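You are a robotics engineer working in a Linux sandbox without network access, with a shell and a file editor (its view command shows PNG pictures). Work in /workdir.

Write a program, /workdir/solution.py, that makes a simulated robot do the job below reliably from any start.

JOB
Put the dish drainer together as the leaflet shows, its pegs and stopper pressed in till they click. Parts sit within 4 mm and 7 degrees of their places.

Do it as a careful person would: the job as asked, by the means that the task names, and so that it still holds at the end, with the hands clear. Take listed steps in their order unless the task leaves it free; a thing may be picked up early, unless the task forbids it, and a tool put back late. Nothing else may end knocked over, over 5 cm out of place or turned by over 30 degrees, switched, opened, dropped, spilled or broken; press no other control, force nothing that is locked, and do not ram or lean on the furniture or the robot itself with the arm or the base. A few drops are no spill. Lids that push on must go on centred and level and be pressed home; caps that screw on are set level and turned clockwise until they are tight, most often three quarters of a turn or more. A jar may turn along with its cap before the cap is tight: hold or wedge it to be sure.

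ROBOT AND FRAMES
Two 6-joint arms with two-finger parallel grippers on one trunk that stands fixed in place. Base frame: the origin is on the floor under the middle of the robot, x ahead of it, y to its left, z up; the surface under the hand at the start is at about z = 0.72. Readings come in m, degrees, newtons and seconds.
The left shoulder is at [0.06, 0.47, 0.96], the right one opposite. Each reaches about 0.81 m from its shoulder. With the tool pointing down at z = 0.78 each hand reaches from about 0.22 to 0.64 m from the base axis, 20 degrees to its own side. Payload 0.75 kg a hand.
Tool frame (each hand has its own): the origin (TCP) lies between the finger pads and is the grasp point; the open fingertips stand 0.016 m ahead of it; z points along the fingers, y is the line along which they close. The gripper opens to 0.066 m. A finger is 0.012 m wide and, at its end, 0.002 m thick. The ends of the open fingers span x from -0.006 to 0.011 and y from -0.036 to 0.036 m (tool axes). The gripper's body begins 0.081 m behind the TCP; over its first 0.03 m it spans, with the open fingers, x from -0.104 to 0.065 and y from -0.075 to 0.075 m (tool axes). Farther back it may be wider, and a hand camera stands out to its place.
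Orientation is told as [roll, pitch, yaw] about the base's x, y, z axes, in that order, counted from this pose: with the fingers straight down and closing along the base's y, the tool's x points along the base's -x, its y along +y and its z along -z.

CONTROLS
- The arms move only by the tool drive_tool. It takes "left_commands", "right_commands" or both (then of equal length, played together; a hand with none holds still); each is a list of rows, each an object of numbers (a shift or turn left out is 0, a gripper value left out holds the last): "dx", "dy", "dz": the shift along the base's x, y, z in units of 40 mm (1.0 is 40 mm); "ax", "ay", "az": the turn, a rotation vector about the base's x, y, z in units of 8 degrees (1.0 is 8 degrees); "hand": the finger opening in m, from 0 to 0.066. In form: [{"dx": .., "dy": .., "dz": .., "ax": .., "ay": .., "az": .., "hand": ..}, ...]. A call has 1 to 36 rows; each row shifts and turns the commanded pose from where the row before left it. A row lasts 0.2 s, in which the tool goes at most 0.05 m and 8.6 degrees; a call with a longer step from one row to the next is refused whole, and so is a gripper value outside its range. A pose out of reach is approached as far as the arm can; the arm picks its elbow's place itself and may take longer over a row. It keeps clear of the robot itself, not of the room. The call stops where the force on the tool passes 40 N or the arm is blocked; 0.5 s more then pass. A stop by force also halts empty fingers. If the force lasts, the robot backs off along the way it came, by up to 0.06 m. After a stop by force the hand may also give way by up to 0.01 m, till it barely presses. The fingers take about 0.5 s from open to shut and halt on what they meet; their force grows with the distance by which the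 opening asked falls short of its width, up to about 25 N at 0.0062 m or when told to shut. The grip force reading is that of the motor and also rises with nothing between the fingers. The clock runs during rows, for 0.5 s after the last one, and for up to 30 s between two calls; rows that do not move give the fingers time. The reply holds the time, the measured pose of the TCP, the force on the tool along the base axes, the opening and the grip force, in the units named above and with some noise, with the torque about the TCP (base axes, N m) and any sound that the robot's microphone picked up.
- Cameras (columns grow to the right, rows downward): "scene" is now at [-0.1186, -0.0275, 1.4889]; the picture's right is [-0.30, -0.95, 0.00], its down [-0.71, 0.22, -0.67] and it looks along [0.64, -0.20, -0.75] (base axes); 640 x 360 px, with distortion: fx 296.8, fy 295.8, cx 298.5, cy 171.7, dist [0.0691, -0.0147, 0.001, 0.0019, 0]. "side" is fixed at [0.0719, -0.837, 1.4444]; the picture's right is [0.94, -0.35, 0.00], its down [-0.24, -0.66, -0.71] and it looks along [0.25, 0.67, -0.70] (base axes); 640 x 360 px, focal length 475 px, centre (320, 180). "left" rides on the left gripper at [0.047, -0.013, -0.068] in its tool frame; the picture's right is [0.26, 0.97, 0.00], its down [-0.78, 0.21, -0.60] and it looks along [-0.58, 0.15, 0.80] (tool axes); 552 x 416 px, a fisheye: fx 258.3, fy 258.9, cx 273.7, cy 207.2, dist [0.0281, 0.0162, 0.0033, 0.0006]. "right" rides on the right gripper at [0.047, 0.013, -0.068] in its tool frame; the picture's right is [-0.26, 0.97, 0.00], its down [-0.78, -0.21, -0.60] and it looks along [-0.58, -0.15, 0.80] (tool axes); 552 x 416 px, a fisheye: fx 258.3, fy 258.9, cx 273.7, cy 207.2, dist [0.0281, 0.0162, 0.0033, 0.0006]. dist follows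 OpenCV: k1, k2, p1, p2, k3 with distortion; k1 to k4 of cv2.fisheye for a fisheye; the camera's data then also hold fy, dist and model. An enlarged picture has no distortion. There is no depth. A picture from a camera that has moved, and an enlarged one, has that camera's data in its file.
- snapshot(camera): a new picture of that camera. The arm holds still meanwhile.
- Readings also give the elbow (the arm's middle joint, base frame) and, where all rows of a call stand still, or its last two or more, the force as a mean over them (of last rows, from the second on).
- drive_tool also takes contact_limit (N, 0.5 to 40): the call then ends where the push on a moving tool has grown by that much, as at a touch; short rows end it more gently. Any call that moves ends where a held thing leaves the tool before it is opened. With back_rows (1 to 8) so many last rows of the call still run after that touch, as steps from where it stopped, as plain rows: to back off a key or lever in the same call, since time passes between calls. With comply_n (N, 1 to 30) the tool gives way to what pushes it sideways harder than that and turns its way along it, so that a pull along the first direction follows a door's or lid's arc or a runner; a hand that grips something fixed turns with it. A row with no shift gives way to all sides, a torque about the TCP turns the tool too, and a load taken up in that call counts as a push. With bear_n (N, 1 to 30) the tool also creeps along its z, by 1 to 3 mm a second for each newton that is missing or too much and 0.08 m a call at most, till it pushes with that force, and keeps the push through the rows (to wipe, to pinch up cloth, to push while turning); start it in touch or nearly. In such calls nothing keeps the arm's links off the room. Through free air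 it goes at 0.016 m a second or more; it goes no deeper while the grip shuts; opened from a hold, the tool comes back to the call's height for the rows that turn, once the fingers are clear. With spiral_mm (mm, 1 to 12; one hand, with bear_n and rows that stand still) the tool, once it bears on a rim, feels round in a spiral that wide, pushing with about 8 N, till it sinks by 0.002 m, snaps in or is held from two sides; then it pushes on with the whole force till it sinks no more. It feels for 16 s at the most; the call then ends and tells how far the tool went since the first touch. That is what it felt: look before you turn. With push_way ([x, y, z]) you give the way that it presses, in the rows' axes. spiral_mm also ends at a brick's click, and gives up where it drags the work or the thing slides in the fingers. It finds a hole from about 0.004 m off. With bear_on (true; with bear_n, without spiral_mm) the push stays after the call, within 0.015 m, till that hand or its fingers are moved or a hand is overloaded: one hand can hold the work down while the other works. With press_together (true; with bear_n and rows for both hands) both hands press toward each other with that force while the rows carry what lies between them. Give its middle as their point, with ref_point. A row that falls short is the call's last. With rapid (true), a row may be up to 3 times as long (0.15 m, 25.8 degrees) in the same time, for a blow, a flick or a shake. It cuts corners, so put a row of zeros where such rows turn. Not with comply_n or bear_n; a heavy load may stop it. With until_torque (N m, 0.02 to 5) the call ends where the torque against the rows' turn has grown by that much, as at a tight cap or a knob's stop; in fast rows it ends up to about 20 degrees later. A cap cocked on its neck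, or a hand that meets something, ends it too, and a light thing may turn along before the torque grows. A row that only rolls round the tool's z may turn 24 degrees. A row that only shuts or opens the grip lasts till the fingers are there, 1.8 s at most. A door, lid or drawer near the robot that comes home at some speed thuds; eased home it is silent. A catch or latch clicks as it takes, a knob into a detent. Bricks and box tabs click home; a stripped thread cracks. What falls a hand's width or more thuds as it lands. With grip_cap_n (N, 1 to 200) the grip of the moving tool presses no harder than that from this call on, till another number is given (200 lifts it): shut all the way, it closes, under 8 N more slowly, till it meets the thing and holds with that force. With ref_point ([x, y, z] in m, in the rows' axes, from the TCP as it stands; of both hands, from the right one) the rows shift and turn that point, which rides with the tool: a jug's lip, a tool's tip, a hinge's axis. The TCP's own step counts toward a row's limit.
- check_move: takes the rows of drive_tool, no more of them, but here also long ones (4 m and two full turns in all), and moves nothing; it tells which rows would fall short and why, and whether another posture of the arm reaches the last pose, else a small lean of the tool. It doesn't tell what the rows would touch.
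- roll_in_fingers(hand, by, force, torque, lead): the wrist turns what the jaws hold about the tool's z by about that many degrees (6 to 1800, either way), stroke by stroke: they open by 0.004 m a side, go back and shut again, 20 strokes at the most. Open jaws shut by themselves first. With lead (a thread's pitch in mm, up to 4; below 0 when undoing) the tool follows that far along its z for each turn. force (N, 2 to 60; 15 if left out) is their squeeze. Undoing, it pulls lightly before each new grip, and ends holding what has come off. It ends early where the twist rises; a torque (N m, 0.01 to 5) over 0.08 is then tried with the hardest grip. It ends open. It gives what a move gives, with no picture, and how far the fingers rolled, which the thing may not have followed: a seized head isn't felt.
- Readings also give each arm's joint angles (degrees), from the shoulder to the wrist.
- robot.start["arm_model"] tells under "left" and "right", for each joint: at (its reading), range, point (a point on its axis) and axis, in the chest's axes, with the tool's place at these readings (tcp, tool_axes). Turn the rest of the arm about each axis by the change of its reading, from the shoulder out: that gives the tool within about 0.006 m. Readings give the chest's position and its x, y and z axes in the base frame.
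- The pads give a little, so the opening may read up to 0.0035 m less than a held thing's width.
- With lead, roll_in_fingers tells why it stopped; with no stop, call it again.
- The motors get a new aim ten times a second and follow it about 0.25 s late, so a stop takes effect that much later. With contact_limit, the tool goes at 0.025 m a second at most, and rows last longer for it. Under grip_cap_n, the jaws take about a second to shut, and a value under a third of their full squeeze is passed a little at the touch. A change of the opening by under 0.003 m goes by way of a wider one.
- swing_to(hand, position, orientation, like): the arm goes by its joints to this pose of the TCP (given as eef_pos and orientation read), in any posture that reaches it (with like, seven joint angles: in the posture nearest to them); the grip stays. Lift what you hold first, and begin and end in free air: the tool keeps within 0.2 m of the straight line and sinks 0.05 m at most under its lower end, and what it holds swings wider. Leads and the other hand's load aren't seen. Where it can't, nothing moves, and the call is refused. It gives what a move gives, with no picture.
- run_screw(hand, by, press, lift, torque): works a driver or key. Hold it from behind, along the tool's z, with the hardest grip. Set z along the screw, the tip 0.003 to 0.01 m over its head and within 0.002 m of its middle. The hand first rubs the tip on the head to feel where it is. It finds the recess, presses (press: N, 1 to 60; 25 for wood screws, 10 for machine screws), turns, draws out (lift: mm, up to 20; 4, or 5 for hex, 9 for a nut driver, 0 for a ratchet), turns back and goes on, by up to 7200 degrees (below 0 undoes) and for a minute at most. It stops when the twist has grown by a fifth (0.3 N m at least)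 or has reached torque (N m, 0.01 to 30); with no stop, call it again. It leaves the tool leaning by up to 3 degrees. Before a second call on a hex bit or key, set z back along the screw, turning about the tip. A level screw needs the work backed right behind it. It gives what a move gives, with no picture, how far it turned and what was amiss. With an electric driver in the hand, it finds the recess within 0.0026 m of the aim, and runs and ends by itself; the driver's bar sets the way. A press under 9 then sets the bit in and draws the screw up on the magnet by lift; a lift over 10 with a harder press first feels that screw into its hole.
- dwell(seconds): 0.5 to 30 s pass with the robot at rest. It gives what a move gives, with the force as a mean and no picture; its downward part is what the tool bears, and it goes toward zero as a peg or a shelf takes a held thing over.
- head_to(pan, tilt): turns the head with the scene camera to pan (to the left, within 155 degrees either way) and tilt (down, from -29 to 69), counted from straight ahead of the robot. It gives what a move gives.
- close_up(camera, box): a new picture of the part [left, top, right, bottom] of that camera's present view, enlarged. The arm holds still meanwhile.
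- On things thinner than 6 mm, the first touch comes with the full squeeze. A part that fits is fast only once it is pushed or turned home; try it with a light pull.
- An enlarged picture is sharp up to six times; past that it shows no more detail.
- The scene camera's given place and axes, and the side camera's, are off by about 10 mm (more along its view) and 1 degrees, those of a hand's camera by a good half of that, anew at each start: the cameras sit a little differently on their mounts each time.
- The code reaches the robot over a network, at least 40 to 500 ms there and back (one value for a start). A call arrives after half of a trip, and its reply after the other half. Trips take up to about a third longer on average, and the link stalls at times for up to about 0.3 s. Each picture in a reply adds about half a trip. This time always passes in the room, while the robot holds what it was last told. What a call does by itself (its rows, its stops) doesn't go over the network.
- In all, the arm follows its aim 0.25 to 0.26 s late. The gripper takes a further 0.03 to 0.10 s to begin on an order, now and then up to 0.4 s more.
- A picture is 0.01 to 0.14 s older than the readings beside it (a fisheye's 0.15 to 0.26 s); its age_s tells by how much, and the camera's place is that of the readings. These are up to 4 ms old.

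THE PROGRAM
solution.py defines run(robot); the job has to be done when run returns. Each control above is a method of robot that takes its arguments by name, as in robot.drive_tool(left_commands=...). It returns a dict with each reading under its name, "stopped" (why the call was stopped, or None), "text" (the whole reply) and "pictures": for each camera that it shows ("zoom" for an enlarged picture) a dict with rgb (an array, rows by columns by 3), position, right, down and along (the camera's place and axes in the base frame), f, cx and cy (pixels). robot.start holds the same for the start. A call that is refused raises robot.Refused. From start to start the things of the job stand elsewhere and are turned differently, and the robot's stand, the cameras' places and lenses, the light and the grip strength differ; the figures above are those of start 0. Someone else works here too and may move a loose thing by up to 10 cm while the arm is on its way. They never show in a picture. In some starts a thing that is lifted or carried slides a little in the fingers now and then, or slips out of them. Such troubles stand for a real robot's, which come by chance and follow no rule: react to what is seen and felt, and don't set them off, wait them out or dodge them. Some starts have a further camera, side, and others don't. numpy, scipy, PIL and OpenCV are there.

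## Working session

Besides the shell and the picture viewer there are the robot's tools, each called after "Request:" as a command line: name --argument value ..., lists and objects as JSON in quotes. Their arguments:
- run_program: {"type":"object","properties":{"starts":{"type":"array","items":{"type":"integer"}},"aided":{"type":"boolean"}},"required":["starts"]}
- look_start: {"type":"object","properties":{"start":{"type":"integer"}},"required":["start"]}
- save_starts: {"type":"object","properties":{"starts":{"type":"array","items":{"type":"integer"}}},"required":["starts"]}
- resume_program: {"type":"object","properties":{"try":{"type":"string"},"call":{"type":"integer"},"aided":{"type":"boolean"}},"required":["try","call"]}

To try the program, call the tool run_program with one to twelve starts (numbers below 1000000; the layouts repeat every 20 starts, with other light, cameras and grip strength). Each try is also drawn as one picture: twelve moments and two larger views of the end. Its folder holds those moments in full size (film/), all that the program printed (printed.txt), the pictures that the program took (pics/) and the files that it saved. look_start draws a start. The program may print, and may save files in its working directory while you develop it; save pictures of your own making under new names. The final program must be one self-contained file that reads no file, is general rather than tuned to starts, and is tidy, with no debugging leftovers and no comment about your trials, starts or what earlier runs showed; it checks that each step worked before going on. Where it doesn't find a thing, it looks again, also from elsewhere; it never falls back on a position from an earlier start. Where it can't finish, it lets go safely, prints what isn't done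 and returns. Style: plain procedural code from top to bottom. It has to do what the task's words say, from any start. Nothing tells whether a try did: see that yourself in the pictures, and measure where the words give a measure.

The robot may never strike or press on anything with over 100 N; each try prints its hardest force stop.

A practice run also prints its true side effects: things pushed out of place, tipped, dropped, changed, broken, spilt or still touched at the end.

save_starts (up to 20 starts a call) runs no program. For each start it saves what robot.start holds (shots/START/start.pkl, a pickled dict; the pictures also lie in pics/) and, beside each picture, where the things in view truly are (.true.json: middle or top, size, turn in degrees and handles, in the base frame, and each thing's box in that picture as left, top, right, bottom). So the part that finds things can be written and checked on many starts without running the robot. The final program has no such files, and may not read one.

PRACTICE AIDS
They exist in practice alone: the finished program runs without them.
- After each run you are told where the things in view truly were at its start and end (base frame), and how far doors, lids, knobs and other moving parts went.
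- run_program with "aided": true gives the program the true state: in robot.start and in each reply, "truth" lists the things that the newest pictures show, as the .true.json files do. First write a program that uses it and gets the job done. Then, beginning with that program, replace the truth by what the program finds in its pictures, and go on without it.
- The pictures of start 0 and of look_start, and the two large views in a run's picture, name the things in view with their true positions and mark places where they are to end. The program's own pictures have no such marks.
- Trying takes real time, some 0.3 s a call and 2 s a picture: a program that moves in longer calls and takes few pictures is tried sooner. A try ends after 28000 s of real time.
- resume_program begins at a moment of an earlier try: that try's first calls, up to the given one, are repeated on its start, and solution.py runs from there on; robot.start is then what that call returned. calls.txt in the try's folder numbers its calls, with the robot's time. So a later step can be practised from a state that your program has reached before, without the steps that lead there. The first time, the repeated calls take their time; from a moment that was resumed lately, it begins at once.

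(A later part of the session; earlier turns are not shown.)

```bash
cd /workdir && n=$(grep -n 'INSERT right divider' runs/023_start243/out.txt | sed -n 1p | cut -d: -f1); sed -n "$((n-12)),$((n+32))p" runs/023_start243/out.txt | cut -c1-200; grep 'INSERT.*divider' runs/023*/out.txt | cut -c10-150;  n=$(grep -n 'does not sit' runs/023_start252/out.txt | sed -n 1p | cut -d: -f1); sed -n "$((n-22)),$((n+8))p" runs/023_start252/out.txt | cut -c1-220
```

```text
[520 1189s] L151 r:tray=86/242 r:rail2=130/155 r:cup1=239/296 s:tray=173/287 s:rail2=126/137 s:cup1=43/52 l:tray=133/223 l:rail2=17/59 l:cup1=258/310 odd 1.8 l0.3mm/0.04 r0.7mm/0.23  3.6s
[520 1189s] SEATED cup 1 [-1.3 -0.7 -0.6 -1.3 -1.3 -0.7] tilt [0.  0.7] tray [0.1 0.2] 0.2
[520 1189s] ===== ('divider', 0)
[520 1189s] PICK right divider 1 cost 4.3 [  0.   12.  100.5] z [ 0.    0.77 -0.64] at [ -48.27 -245.19   -0.79] axis [-0.01  0.    1.  ]
[524 1207s] L152 r:divider1=94/96 s:divider1=106/115 odd 1.2 r2.0mm/0.74  0.2s
[526 1211s] L153 r:divider1=89/95 odd 0.4 r0.3mm/0.04  0.1s
[527 1215s] peck [ 0.77  0.   -0.29]
[528 1215s] L154 r:divider1=80/95 odd 0.3 r0.3mm/0.04  0.1s
[529 1218s] fingers right 0 -> 2.0
[531 1221s] L155 r:divider1=75/76 odd 0.4 r0.1mm/0.08  0.1s
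[531 1221s] held 
[531 1221s] ===== ('divider', 0)
[531 1221s] INSERT right divider 1 z [-0.    0.76 -0.65] q [25. 58. 50. 53. 61. 96.]
[535 1227s] L156 r:tray=132/255 r:cup1=77/105 r:divider1=71/76 s:tray=36/98 s:cup1=167/224 s:divider1=106/146 l:tray=7/15 l:cup1=255/279 l:divider1=53/54 odd 2.0 l0.6mm/0.06 r1.4mm/0.36  0.7s
[535 1227s] held [ -3.2   0.9 108.   -3.    0.9 108.1] tilt [0.6 0.4]
[535 1227s] slant [-0.06  0.43  1.  ]
[536 1233s] peck [ 0.2  0.7 97.7  0.4  0.7 97.7] tilt [-0.2  0.6]
[539 1233s] L157 r:tray=129/244 r:cup1=61/101 r:divider1=71/76 s:tray=33/104 s:cup1=166/221 s:divider1=110/146 l:tray=5/15 l:cup1=252/274 l:divider1=59/61 odd 1.1 l0.2mm/0.03 r0.3mm/0.10  3.2s
[539 1233s] held [ 0.2 -0.7 96.9  0.3 -0.7 97. ] tilt [-0.1  0.5]
[540 1242s] PECK [ 2.2  0.1 92.9  2.3  0.1 93.3] tilt [-0.7  0.1]
[541 1247s] PECK [ 2.   0.1 94.4  2.   0.1 94.6] tilt [-0.9  0.4]
[542 1250s] peck [ 0.5  3.2 98.7  0.6  3.2 98.8] tilt [-0.6  0.4]
[545 1250s] L158 r:tray=129/244 r:cup1=57/96 r:divider1=76/77 s:tray=31/104 s:cup1=166/224 s:divider1=105/146 l:tray=7/15 l:cup1=254/273 l:divider1=58/60 odd 0.9 l0.1mm/0.01 r0.3mm/0.04  2.5s
[545 1250s] held [ 0.8  1.9 97.9  0.8  1.9 98.3] tilt [-0.5  0.2]
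[546 1259s] PECK [ 1.2 -0.6 92.7  1.1 -0.6 93.1] tilt [-0.6  0.1]
[547 1264s] PECK [ 0.4 -1.1 92.6  0.4 -1.1 92.9] tilt [-0.7  0.3]
[548 1267s] peck [-0.5  1.7 95.3 -0.4  1.7 95.5] tilt [-0.3  0.4]
[551 1267s] L159 r:tray=128/242 r:cup1=90/103 r:divider1=71/76 s:tray=38/114 s:cup1=166/226 s:divider1=116/146 l:tray=4/15 l:cup1=253/273 l:divider1=59/62 odd 1.4 l0.1mm/0.01 r0.3mm/0.06  0.5s
[551 1267s] held [-0.8 -0.5 93.8 -0.5 -0.5 93.5] tilt [-0.2  1. ]
[552 1274s] PECK [ 1.5 -0.5 92.9  1.3 -0.5 93.3] tilt [-0.9  0.2]
[553 1278s] PECK [ 1.  -0.7 92.5  0.9 -0.7 92.9] tilt [-0.8  0.2]
[554 1282s] peck [-0.9  2.1 94.9 -0.6  2.1 95. ] tilt [-0.3  0.5]
[557 1282s] L160 r:tray=120/237 r:cup1=58/101 r:divider1=71/76 s:tray=37/114 s:cup1=171/229 s:divider1=107/146 l:tray=4/14 l:cup1=250/274 l:divider1=60/61 odd 1.3 l0.1mm/0.01 r0.3mm/0.03  2.1s
[557 1282s] held [-0.5  0.4 94.9 -0.4  0.4 95.1] tilt [-0.2  0.4]
[558 1290s] PECK [ 2.  -1.1 92.7  1.9 -1.1 93.1] tilt [-0.9  0.2]
[559 1295s] PECK [ 1.4 -1.2 92.7  1.6 -1.2 93.3] tilt [-0.6 -0. ]
[560 1298s] peck [  0.3   3.2 102.5   0.2   3.2 102.9] tilt [-0.8  0.1]
[563 1298s] L161 r:tray=130/245 r:cup1=59/96 r:divider1=75/76 s:tray=31/104 s:cup1=168/225 s:divider1=117/146 l:tray=6/14 l:cup1=257/275 l:divider1=56/58 odd 1.0 l0.0mm/0.01 r0.1mm/0.05  2.3s
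[563 1298s] held [  0.5   2.1 101.1   0.4   2.1 101.7] tilt [-0.6 -0.1]
[564 1307s] PECK [ 0.1  0.2 92.5  0.2  0.2 93.2] tilt [-0.6 -0.2]
[565 1312s] PECK [ 1.4 -1.8 93.8  1.4 -1.8 94.1] tilt [-1.1  0.3]
[565 1312s] PRINT Trouble: the divider 1 does not find its way in
[565 1312s] RECOVER
[567 1323s] ===== ('divider', 0)
[567 1323s] INSERT right divider 1 z [ 0.    0.76 -0.65] q [25. 58. 49. 53. 61. 95.]
start240/out.txt:[512 967s] INSERT right divider 1 z [ 0.01  0.01 -1.  ] q [ 35.  35.  78.  -2.  65. -57.]
start242/out.txt:[536 1030s] INSERT right divider 1 z [-0.    0.36 -0.93] q [ 21.  52.  50.  28.  73. 104.]
start243/out.txt:[531 1221s] INSERT right divider 1 z [-0.    0.76 -0.65] q [25. 58. 50. 53. 61. 96.]
start243/out.txt:[567 1323s] INSERT right divider 1 z [ 0.    0.76 -0.65] q [25. 58. 49. 53. 61. 95.]
start243/out.txt:[604 1432s] INSERT right divider 1 z [-0.    0.77 -0.64] q [25. 58. 50. 54. 61. 94.]
start247/out.txt:[559 1097s] INSERT right divider 1 z [ 0. -0. -1.] q [ 31.  44.  62.  -1.  75. -55.]
start248/out.txt:[483 961s] INSERT right divider 1 z [ 0.01  0.35 -0.94] q [ 31.  47.  58.  24.  65. -66.]
start249/out.txt:[516 908s] INSERT right divider 1 z [ 0.01  0.16 -0.99] q [ 36.  49.  52.   8.  69. -56.]
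start250/out.txt:[524 1088s] INSERT right divider 1 z [-0.    0.5  -0.86] q [ 27.  54.  48.  27.  65. 102.]
start254/out.txt:[629 1223s] INSERT right divider 1 z [-0.01  0.5  -0.86] q [ 21.  55.  46.  31.  69. 105.]
start256/out.txt:[537 1008s] INSERT right divider 1 z [ 0.02  0.17 -0.98] q [ 42.  48.  57.  12.  66. 133.]
start259/out.txt:[441 1064s] INSERT right divider 1 z [-0.01  0.17 -0.98] q [ 43.  49.  54.   6.  72. -50.]
[312 544s] L97 l:rail1=125/143 l:rail2=163/181 l:hoop1=44/147 s:rail1=194/218 s:rail2=174/196 s:hoop1=37/140 r:rail1=89/95 r:rail2=73/82 r:hoop1=111/195 odd 4.1 l0.8mm/0.18 r0.0mm/0.01 rail 1:HIDDEN rail 2:HIDDEN hoop 1:
[312 544s] L98 l:rail1=126/142 l:rail2=168/180 l:hoop1=53/142 s:rail1=197/220 s:rail2=176/198 s:hoop1=126/170 r:rail1=84/90 r:rail2=59/75 r:hoop1=43/208 odd 4.7 l0.0mm/0.00 r0.0mm/0.00 rail 1:HIDDEN rail 2:HIDDEN hoop 1:
[312 544s] L99 l:rail1=127/139 l:rail2=167/179 l:hoop1=102/133 s:rail1=197/220 s:rail2=176/199 s:hoop1=118/182 r:rail1=89/95 r:rail2=73/83 r:hoop1=54/183 odd 2.6 l1.1mm/0.18 r0.3mm/0.03  2.6s
[312 544s] held 
[312 544s] slant [ 0.16 -0.45  1.  ]
[313 556s] peck [ 0.4 -3.2 29.   0.4 -3.3 29. ] tilt [0.  0.2]
[316 556s] L100 l:rail1=124/130 l:rail2=137/143 l:hoop1=102/156 s:rail1=193/213 s:rail2=146/172 s:hoop1=70/108 r:rail1=75/78 r:rail2=77/86 r:hoop1=115/199 odd 4.8 l1.7mm/0.24 r0.1mm/0.01  2.5s
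[316 556s] held [ 0.5 -0.5 27.7  0.5 -0.8 29.6] tilt [-1.  -1.8]
[317 563s] PECK [ 0.2  1.4 21.1  0.2  1.4 21.4] tilt [-0.2  0.2]
[318 565s] push 1.0 [-0.9  0.8 18.5 -0.9  1.  18.2] tilt [0.1 0.1] [-11.3, 10.3, 2.1]
[319 567s] push 1.0 [ 2.3 -1.  16.7  2.3 -1.2 17.5] tilt [-0.4  0.2] [-4.3, 3.3, 5.2]
[320 569s] push 3.0 [ 1.5  1.2 16.6  1.5  1.2 16.8] tilt [-0.1  0. ] [-6.4, 6.5, 5.5]
[321 571s] push 5.0 [ 2.9 -0.1 15.6  2.9 -0.2 16.3] tilt [-0.4  0.4] [14.1, -9.2, 13.5]
[325 572s] L101 l:rail1=131/133 l:rail2=132/143 l:hoop1=116/147 s:rail1=194/212 s:rail2=125/159 s:hoop1=83/108 r:rail1=75/79 r:rail2=20/89 r:hoop1=123/186 odd 2.3 l0.3mm/0.10 r0.1mm/0.01  2.7s
[325 572s] held [-1.9  1.9 18.5 -1.9  0.9 14.7] tilt [ 2.2 -0.5]
[326 577s] push 1.0 [-0.3 -0.3 11.1 -0.3 -0.1 10.9] tilt [ 0.1 -0.1] [15.1, -12.0, -2.0]
[327 579s] push 1.0 [-1.2  0.  -3.4 -1.2 -0.3 -3.7] tilt [0.2 0. ] [-1.7, 0.2, 1.8]
[328 581s] push 3.0 [-1.6  0.3 -4.7 -1.6  0.4 -5.4] tilt [0.4 0.1] [0.3, 2.0, 3.6]
[332 582s] L102 l:rail1=93/121 l:rail2=118/136 l:hoop1=80/101 s:rail1=191/212 s:rail2=113/136 s:hoop1=53/74 r:rail1=75/78 r:rail2=84/91 r:hoop1=96/153 odd 1.9 l0.4mm/0.09 r0.1mm/0.01  0.6s
[332 582s] held [-1.1 -0.6 -5.6 -1.2  1.6 -5.9] tilt [0.1 0.9]
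[333 584s] fingers left 21 -> 21.1
[337 587s] L103 l:rail1=91/114 l:rail2=94/116 l:hoop1=123/182 s:rail1=189/211 s:rail2=135/162 s:hoop1=86/114 r:rail1=82/86 r:rail2=96/105 r:hoop1=109/175 odd 1.2 l0.6mm/0.13 r0.1mm/0.01  0.9s
[337 587s] PRINT Trouble: the hoop 1 does not sit well
[337 587s] RECOVER
[339 601s] ===== ('hoop', 4)
[340 601s] L104 s:cup1=265/350 odd 0.2   0.2s
[340 601s] PICK left hoop 1 cost 0.1 [ 0.  0. 95.] z [ 0.17 -0.   -0.99] at [-63.15  94.64  -0.04] axis [0.   0.01 1.  ]
[343 608s] L105 l:rail2=97/106 l:rail1=103/117 l:hoop1=130/170 s:rail2=163/190 s:rail1=190/211 s:hoop1=107/142 odd 1.2 l0.8mm/0.36  0.3s
[345 610s] L106 l:hoop1=134/191 odd 1.1 l1.2mm/0.07  0.2s
[346 614s] peck [-0.25 -0.28  0.56]
[347 614s] L107 l:hoop1=143/198 odd 1.5 l1.7mm/0.09  0.2s
```

```bash
cd /workdir && wc -l src/*.py && cat src/a_geom.py src/b_shape.py src/c_models.py
```

```text
    86 src/a_geom.py
   138 src/b_shape.py
   109 src/c_models.py
   255 src/d_vision.py
   158 src/e_arm.py
   233 src/f_belief.py
   278 src/g_find.py
   311 src/h_plan.py
   144 src/i_choose.py
   305 src/j_act.py
   202 src/k_run.py
   113 src/z_dev.py
  2332 total
from contextlib import suppress
from itertools import islice, product

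import numpy as np
import cv2
from scipy.spatial import ConvexHull
from scipy.spatial.transform import Rotation

cv2.setNumThreads(1)
RNG = np.random.default_rng(1)
MM = 0.001
DEG = np.pi / 180
EX, EY, EZ = np.eye(3)


class Trouble(Exception):
    """A step did not go as planned."""


# ---------------------------------------------------------------- geometry

def unit(v):
    v = np.asarray(v, float)
    return v / (np.linalg.norm(v, axis=-1, keepdims=True) + 1e-12)


def rot(v):
    """Rotation matrix of a rotation vector."""
    return cv2.Rodrigues(np.array(v, float))[0]


def rotvec(R):
    """Rotation vector of a rotation matrix."""
    w = np.array([R[2, 1] - R[1, 2], R[0, 2] - R[2, 0], R[1, 0] - R[0, 1]]) / 2
    s, c = np.linalg.norm(w), (np.trace(R[:3, :3]) - 1) / 2
    if s < 1e-3 and c < 0:
        return cv2.Rodrigues(np.array(R[:3, :3]))[0].ravel()
    return w * (np.arctan2(s, c) / s if s > 1e-12 else 1.0)


def pose(p=(0, 0, 0), R=None):
    T = np.eye(4)
    T[:3, 3] = p
    if R is not None:
        T[:3, :3] = R
    return T


def turned(v):
    return pose(R=rot(v))


def inv(T):
    return pose(-T[:3, :3].T @ T[:3, 3], T[:3, :3].T)


def apply(T, P):
    return np.asarray(P, float) @ T[:3, :3].T + T[:3, 3]


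def nudged(T, x):
    """T shifted by x[:3] and turned about its own origin by x[3:6], both in the outer frame."""
    return pose(T[:3, 3] + x[:3], rot(x[3:6]) @ T[:3, :3])


def shifted(T, d):
    return pose(T[:3, 3] + d, T[:3, :3])


def difference(A, B):
    """The x for which nudged(B, x) is A."""
    return np.r_[A[:3, 3] - B[:3, 3], rotvec(A[:3, :3] @ B[:3, :3].T)]


def angle(a, b):
    return np.arccos(np.clip(unit(a) @ unit(b), -1, 1))


def turn_between(a, b):
    """The smallest rotation that takes direction a to direction b."""
    return rot(unit(np.cross(a, b)) * angle(a, b))


def spread(*groups):
    """A diagonal square root of a covariance, from groups of standard deviations."""
    return np.diag(np.concatenate([np.atleast_1d(g) for g in groups]).astype(float))


# ---------------------------------------------------------------- shapes
# A shape is a set of convex solids and of edge samples. A sample is a row of: point, tangent,
# the normals of the two faces that meet there, a direction to the marked side, and its kind.
# The marked side is the brighter one (LIGHT), the more teal one (TEAL), the more yellow one
# (WOOD) or the less yellow one (GREY); a PLAIN edge may be any change of colour. A STEP is a
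# LIGHT edge that shows only where the wall below it is in view. A SPOT is a small dark dot.
# A CREASE is a PLAIN edge that also counts where the shape itself lies behind it.

LIGHT, TEAL, WOOD, GREY, PLAIN, STEP, SPOT, CREASE = range(8)


def box(centre, size):
    corners = np.array([[x, y, z] for x in (-.5, .5) for y in (-.5, .5) for z in (-.5, .5)])
    return np.array(centre) + corners * size


def circle(r, z, centre=(0, 0), n=32):
    a = np.arange(n) * 2 * np.pi / n
    return np.c_[centre[0] + r * np.cos(a), centre[1] + r * np.sin(a), np.full(n, z)]


def lathe(profile, centre=(0, 0), n=32):
    return np.vstack([circle(r, z, centre, n) for r, z in profile])


def rounded(sx, sy, r, z, centre=(0, 0), n=6):
    """A rectangle with round corners, anticlockwise."""
    points = []
    for k, (i, j) in enumerate(((1, 1), (-1, 1), (-1, -1), (1, -1))):
        for a in (np.linspace(0, 1, n) + k) * np.pi / 2 if r else [0]:
            points.append([centre[0] + i * (sx / 2 - r) + r * np.cos(a),
                           centre[1] + j * (sy / 2 - r) + r * np.sin(a), z])
    return np.array(points)


def samples_along(a, b, step, *rest):
    n = max(1, round(np.linalg.norm(b - a) / step))
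    t = (np.arange(n)[:, None] + .5) / n
    return np.c_[a + t * (b - a), np.tile(np.hstack([unit(b - a), *rest]), (n, 1))]


def marks(loop, kind, inside, step=2 * MM, normal=EZ):
    """Samples round an anticlockwise loop on a face; inside tells where its marked side is."""
    rows = []
    for a, b in zip(loop, np.roll(loop, -1, 0)):
        side = np.cross(normal, unit(b - a)) * (1 if inside else -1)
        rows.append(samples_along(a, b, step, normal, normal, side, kind))
    return np.vstack(rows)


def outline(points, kind, step=2 * MM):
    """Samples on the edges of a convex solid, of which a view uses those on its silhouette."""
    hull = ConvexHull(points)
    rows = []
    for i, neighbours in enumerate(hull.neighbors):
        for k, j in enumerate(neighbours):
            n1, n2 = hull.equations[i, :3], hull.equations[j, :3]
            if j > i and n1 @ n2 < .9999:
                a, b = points[np.delete(hull.simplices[i], k)]
                rows.append(samples_along(a, b, step, n1, n2, -unit(n1 + n2), kind))
    return np.vstack(rows)


def surface(solids, step):
    """Points about a step apart all over some convex solids."""
    points = list(solids)
    for solid in solids:
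        for a, b, c in solid[ConvexHull(solid).simplices]:
            n = int(np.linalg.norm([a - b, b - c, c - a], axis=1).max() / step) + 1
            i, j = np.triu_indices(n + 1)
            points.append((np.outer(i, a) + np.outer(j - i, b) + np.outer(n - j, c)) / n)
    points = np.vstack(points)
    return points[np.unique(np.round(points / step).astype(int) @ [1, 1000, 1000000], return_index=True)[1]]


def shape(solids, edges=(), step=5 * MM, blur=.1 * MM, slack=.3 * MM):
    """Its edges may be off by blur, and it may hide what is within slack of it."""
    points = np.vstack(solids)
    middle = (points.min(0) + points.max(0)) / 2
    centres = np.array([(s.min(0) + s.max(0)) / 2 for s in solids])
    return dict(points=points, middle=middle, radius=np.linalg.norm(points - middle, axis=1).max(),
                planes=[np.unique(ConvexHull(s).equations.round(6), axis=0) for s in solids], centres=centres,
                radii=np.array([np.linalg.norm(s - c, axis=1).max() for s, c in zip(solids, centres)]),
                cloud=surface(solids, step), edges=np.vstack([np.zeros((0, 16)), *edges]), blur=blur, slack=slack)


def blocked(body, eye, points, reach, grow):
    """Which rays from eye to points meet the grown body before reach (1 is at the point).

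    Roughly known solids right next to the eye are the camera's own housing, and don't count."""
    rays = points - eye
    along = unit(rays)
    offsets = body['centres'] - eye
    off_axis = (offsets ** 2).sum(1) - (along @ offsets.T) ** 2
    near = off_axis < (body['radii'] + abs(grow)) ** 2
    hit = np.zeros(len(points), bool)
    reach = np.broadcast_to(reach, len(points))
    for k in np.flatnonzero(near.any(0)):
        index = np.flatnonzero(near[:, k] & ~hit)
        planes = body['planes'][k]
        outside = planes[:, :3] @ eye + planes[:, 3]
        if outside.max() < 15 * MM and grow > 2 * MM:
            continue
        rate = rays[index] @ planes[:, :3].T
        t = (grow - outside) / np.where(abs(rate) < 1e-12, 1e-12, rate)
        enter = np.where(rate <= -1e-12, t, 0).max(1)
        leave = np.where(rate > -1e-12, t, 1e9).min(1)
        hit[index] = (enter < leave) & (enter < reach[index]) & (leave > 0)
    return hit


def clearance(body, points, far=.03):
    """About how far each point is outside the body, up to far."""
    gap = np.full(len(points), far)
    distance = (points ** 2).sum(1)[:, None] - 2 * points @ body['centres'].T + (body['centres'] ** 2).sum(1)
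    near = distance < (body['radii'] + far) ** 2
    for k in np.flatnonzero(near.any(0)):
        planes, index = body['planes'][k], near[:, k]
        gap[index] = np.minimum(gap[index], (points[index] @ planes[:, :3].T + planes[:, 3]).max(1))
    return gap


def tube(path, radius, kind, n=16, step=2 * MM):
    """The solids and the edge samples of a wire along a path in the x-z plane."""
    tangents = unit(np.gradient(np.vstack([[0, 0, 0], np.cumsum(unit(np.diff(path, axis=0)), 0)]), axis=0))
    a = np.arange(n)[:, None] * 2 * np.pi / n
    rings, before, after = ([np.cos(a + d) * EY + np.sin(a + d) * np.cross(EY, t) for t in tangents]
                            for d in (0, -np.pi / n, np.pi / n))
    solids, rows = [], []
    for i in range(len(path) - 1):
        start, end = path[i] + radius * rings[i], path[i + 1] + radius * rings[i + 1]
        solids.append(np.vstack([start, end]))
        for k in range(n):
            n1, n2 = (unit(v[i][k] + v[i + 1][k]) for v in (before, after))
            rows.append(samples_along(start[k], end[k], step, n1, n2, -unit(n1 + n2), kind))
    return solids, rows


# ---------------------------------------------------------------- the kit and the hands
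# The world frame lies where the tray first stands: x away from the robot, y to its left, z = 0 on the work board.
# A part's origin is the middle of its lower end. Sizes are in mm where they are scaled by MM.

FLOOR, TABLE = 5 * MM, -10 * MM
CHANNELS = np.array([[-78, 40], [22, 40]]) * MM
RECESS, DRAIN = np.array([35.9, -116]) * MM, np.array([-70.1, -116]) * MM
SOCKETS = np.array([[77.9, -40], [77.9, 40], [77.9, 120]]) * MM
HOLES = (np.arange(6) - 2.5) * 34 * MM


def walls(centre, length, width, thick, top):
    """The four walls round a pocket, and the edges of their top."""
    solids = [box((centre[0] + s * (length + thick) / 2, centre[1], top / 2), (thick, width + 2 * thick, top))
              for s in (1, -1)]
    solids += [box((centre[0], centre[1] + s * (width + thick) / 2, top / 2), (length + 2 * thick, thick, top))
               for s in (1, -1)]
    return solids, [marks(rounded(length, width, 0, top, centre), STEP, False),
                    marks(rounded(length + 2 * thick, width + 2 * thick, 0, top, centre), STEP, True)]


def collar(centre, outer, inner, top):
    return ([lathe([(outer, 0), (outer, top)], centre, 16)],
            [marks(circle(outer, top, centre), STEP, True), marks(circle(inner, top, centre, 24), LIGHT, False)])


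def tray_shape():
    pieces = [walls(c, *np.array([25.15, 221.15, 3.5, 13.5]) * MM) for c in CHANNELS]
    pieces += [walls(RECESS, *np.array([101.2, 57.2, 3.65, 18.9]) * MM)]
    pieces += [collar(DRAIN, *np.array([15.1, 10.35, 13]) * MM)]
    pieces += [collar(c, *np.array([10.5, 6.2, 25]) * MM) for c in SOCKETS]
    rim = walls((0, 0), *np.array([212, 312, 4, 12]) * MM)[0]
    return shape(rim + [s for solids, _ in pieces for s in solids], [e for _, edges in pieces for e in edges])


def stopper_shape(*kinds):
    solids = [lathe(p) * MM for p in ([(8.7, 0), (10.1, 1.5), (10.1, 7)], [(15.25, 7), (15.25, 9.2)],
                                      [(7.1, 9.2), (7.6, 27), (5.4, 28.7)])]
    return shape(solids, [outline(s, kind, MM) for s in solids for kind in kinds])


def rail_shape(kind=LIGHT):
    solid = box((0, 0, 12), (24, 220, 24)) * MM
    holes = [marks(circle(2.95 * MM, 24 * MM, (0, y), 16), kind, False) for y in HOLES]
    return shape([solid], holes + [outline(solid, WOOD)] * (kind != SPOT))


def hoop_shape(kind=PLAIN):
    a = np.linspace(0, np.pi / 2, 6)
    half = np.vstack([[50, 0, 0], np.c_[26 + 24 * np.cos(a), 0 * a, 71 + 24 * np.sin(a)]]) * MM
    return shape(*tube(np.vstack([half, half[::-1] * [-1, 1, 1]]), 2.5 * MM, kind))


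def peg_shape():
    shaft = lathe([(5.8, 0), (5.8, 104.6)]) * MM
    cap = lathe([(6.95, 104.6), (6.95, 119), (5.6, 122.5), (3.2, 123.6)]) * MM
    return shape([shaft, cap], [outline(shaft, WOOD), outline(cap, TEAL)], blur=.15 * MM)


def cup_shape():
    rings = (95.8, 51.8, 5.3, 0), (99.2, 55.2, 7, 1.7), (100, 56, 7, 94.5), (99, 55, 6.5, 95)
    hull = np.vstack([rounded(*ring) for ring in rings]) * MM
    mouth = marks(rounded(94, 50, 4, 95) * MM, LIGHT, False)
    sides = walls((0, 0), *np.array([94, 50, 3, 95]) * MM)[0]
    return dict(shape([hull], [outline(hull, TEAL), mouth], blur=.2 * MM), cloud=shape(sides)['cloud'])


def divider_shape(kind=PLAIN):
    side = np.vstack([rounded(49, 224, 12, 0)[:12, :2], [[-24.5, 0], [24.5, 0]]])
    solid = np.vstack([np.c_[np.full(len(side), s), side] for s in (1.35, -1.35)]) * MM
    return shape([solid], [outline(solid, kind)])


def finger_shape(side):
    """In the tool frame of a shut hand."""
    tip = [[-3.4, 0, 16], [6.9, 0, 16], [-3.4, 2, 16], [6.4, 2, 16]]
    middle = [[-23.5, 5.57, -40], [17, 5.57, -40], [-16, 26, -40], [18, 26, -40]]
    back = [[x, y, -81] for x in (-30, 24) for y in (5.57, 34)]
    solids = [np.array(s) * [1, side, 1] * MM for s in (tip + middle, middle + back)]
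    edges = outline(solids[0], LIGHT, MM)
    edges[:, 12:15] *= -1
    return shape(solids, [edges[edges[:, 2] > -35 * MM]], 8 * MM, slack=1.2 * MM)


def palm_shape(side):
    solids = [box((0, 0, -96), (74, 150, 30)), box((49, 13 * side, -88), (44, 46, 44)),
              box((-62, 0, -138), (86, 50, 64)), box((0, 0, -165), (76, 84, 110))]
    return shape([s * MM for s in solids], step=20 * MM, slack=4 * MM)


SHAPES = dict(tray=tray_shape(), stopper=stopper_shape(TEAL), rail=rail_shape(), hoop=hoop_shape(), peg=peg_shape(),
              cup=cup_shape(), divider=divider_shape())
SOUGHT = dict({kind: [body] for kind, body in SHAPES.items()}, hoop=[hoop_shape(GREY), SHAPES['hoop']],
              divider=[divider_shape(GREY), SHAPES['divider']], rail=[rail_shape(SPOT), SHAPES['rail']])
DETAILED = dict(stopper=stopper_shape(TEAL, CREASE))
HOLDERS = dict(hoop=shape([box((x, 0, 10), (22, 62, 20)) * MM for x in (50, -50)]),
               peg=shape([lathe([(13.5, 0), (13.5, 20)], n=12) * MM]),
               divider=shape([box((0, 0, 10), (22, 62, 20)) * MM]))
BOARD = shape([box((-40, 0, -5), (330, 780, 10)) * MM], step=.1)
LEAFLET = shape([np.array([[x, y, z] for x, z in ((130, -10), (260, -10), (200, 290), (260, 290))
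                           for y in (-190, 190)]) * MM], step=.1)
SURROUNDINGS = shape([box((80, 0, -60), (720, 1500, 100)) * MM, BOARD['points'], LEAFLET['points']], step=.5)
TRAY_FLOOR = shape([box((0, 0, 0), (.22, .32, 2 * FLOOR))], step=.5)
FINGERS = {side: finger_shape(side) for side in (1, -1)}
PALMS = dict(left=palm_shape(-1), right=palm_shape(1))
PLATFORM = shape([box((145, 0, 825), (56, 1200, 24)) * MM], step=12 * MM, slack=4 * MM)
FOREARM = shape([box((0, 0, 150), (66, 70, 340)) * MM], step=30 * MM, slack=8 * MM)
```

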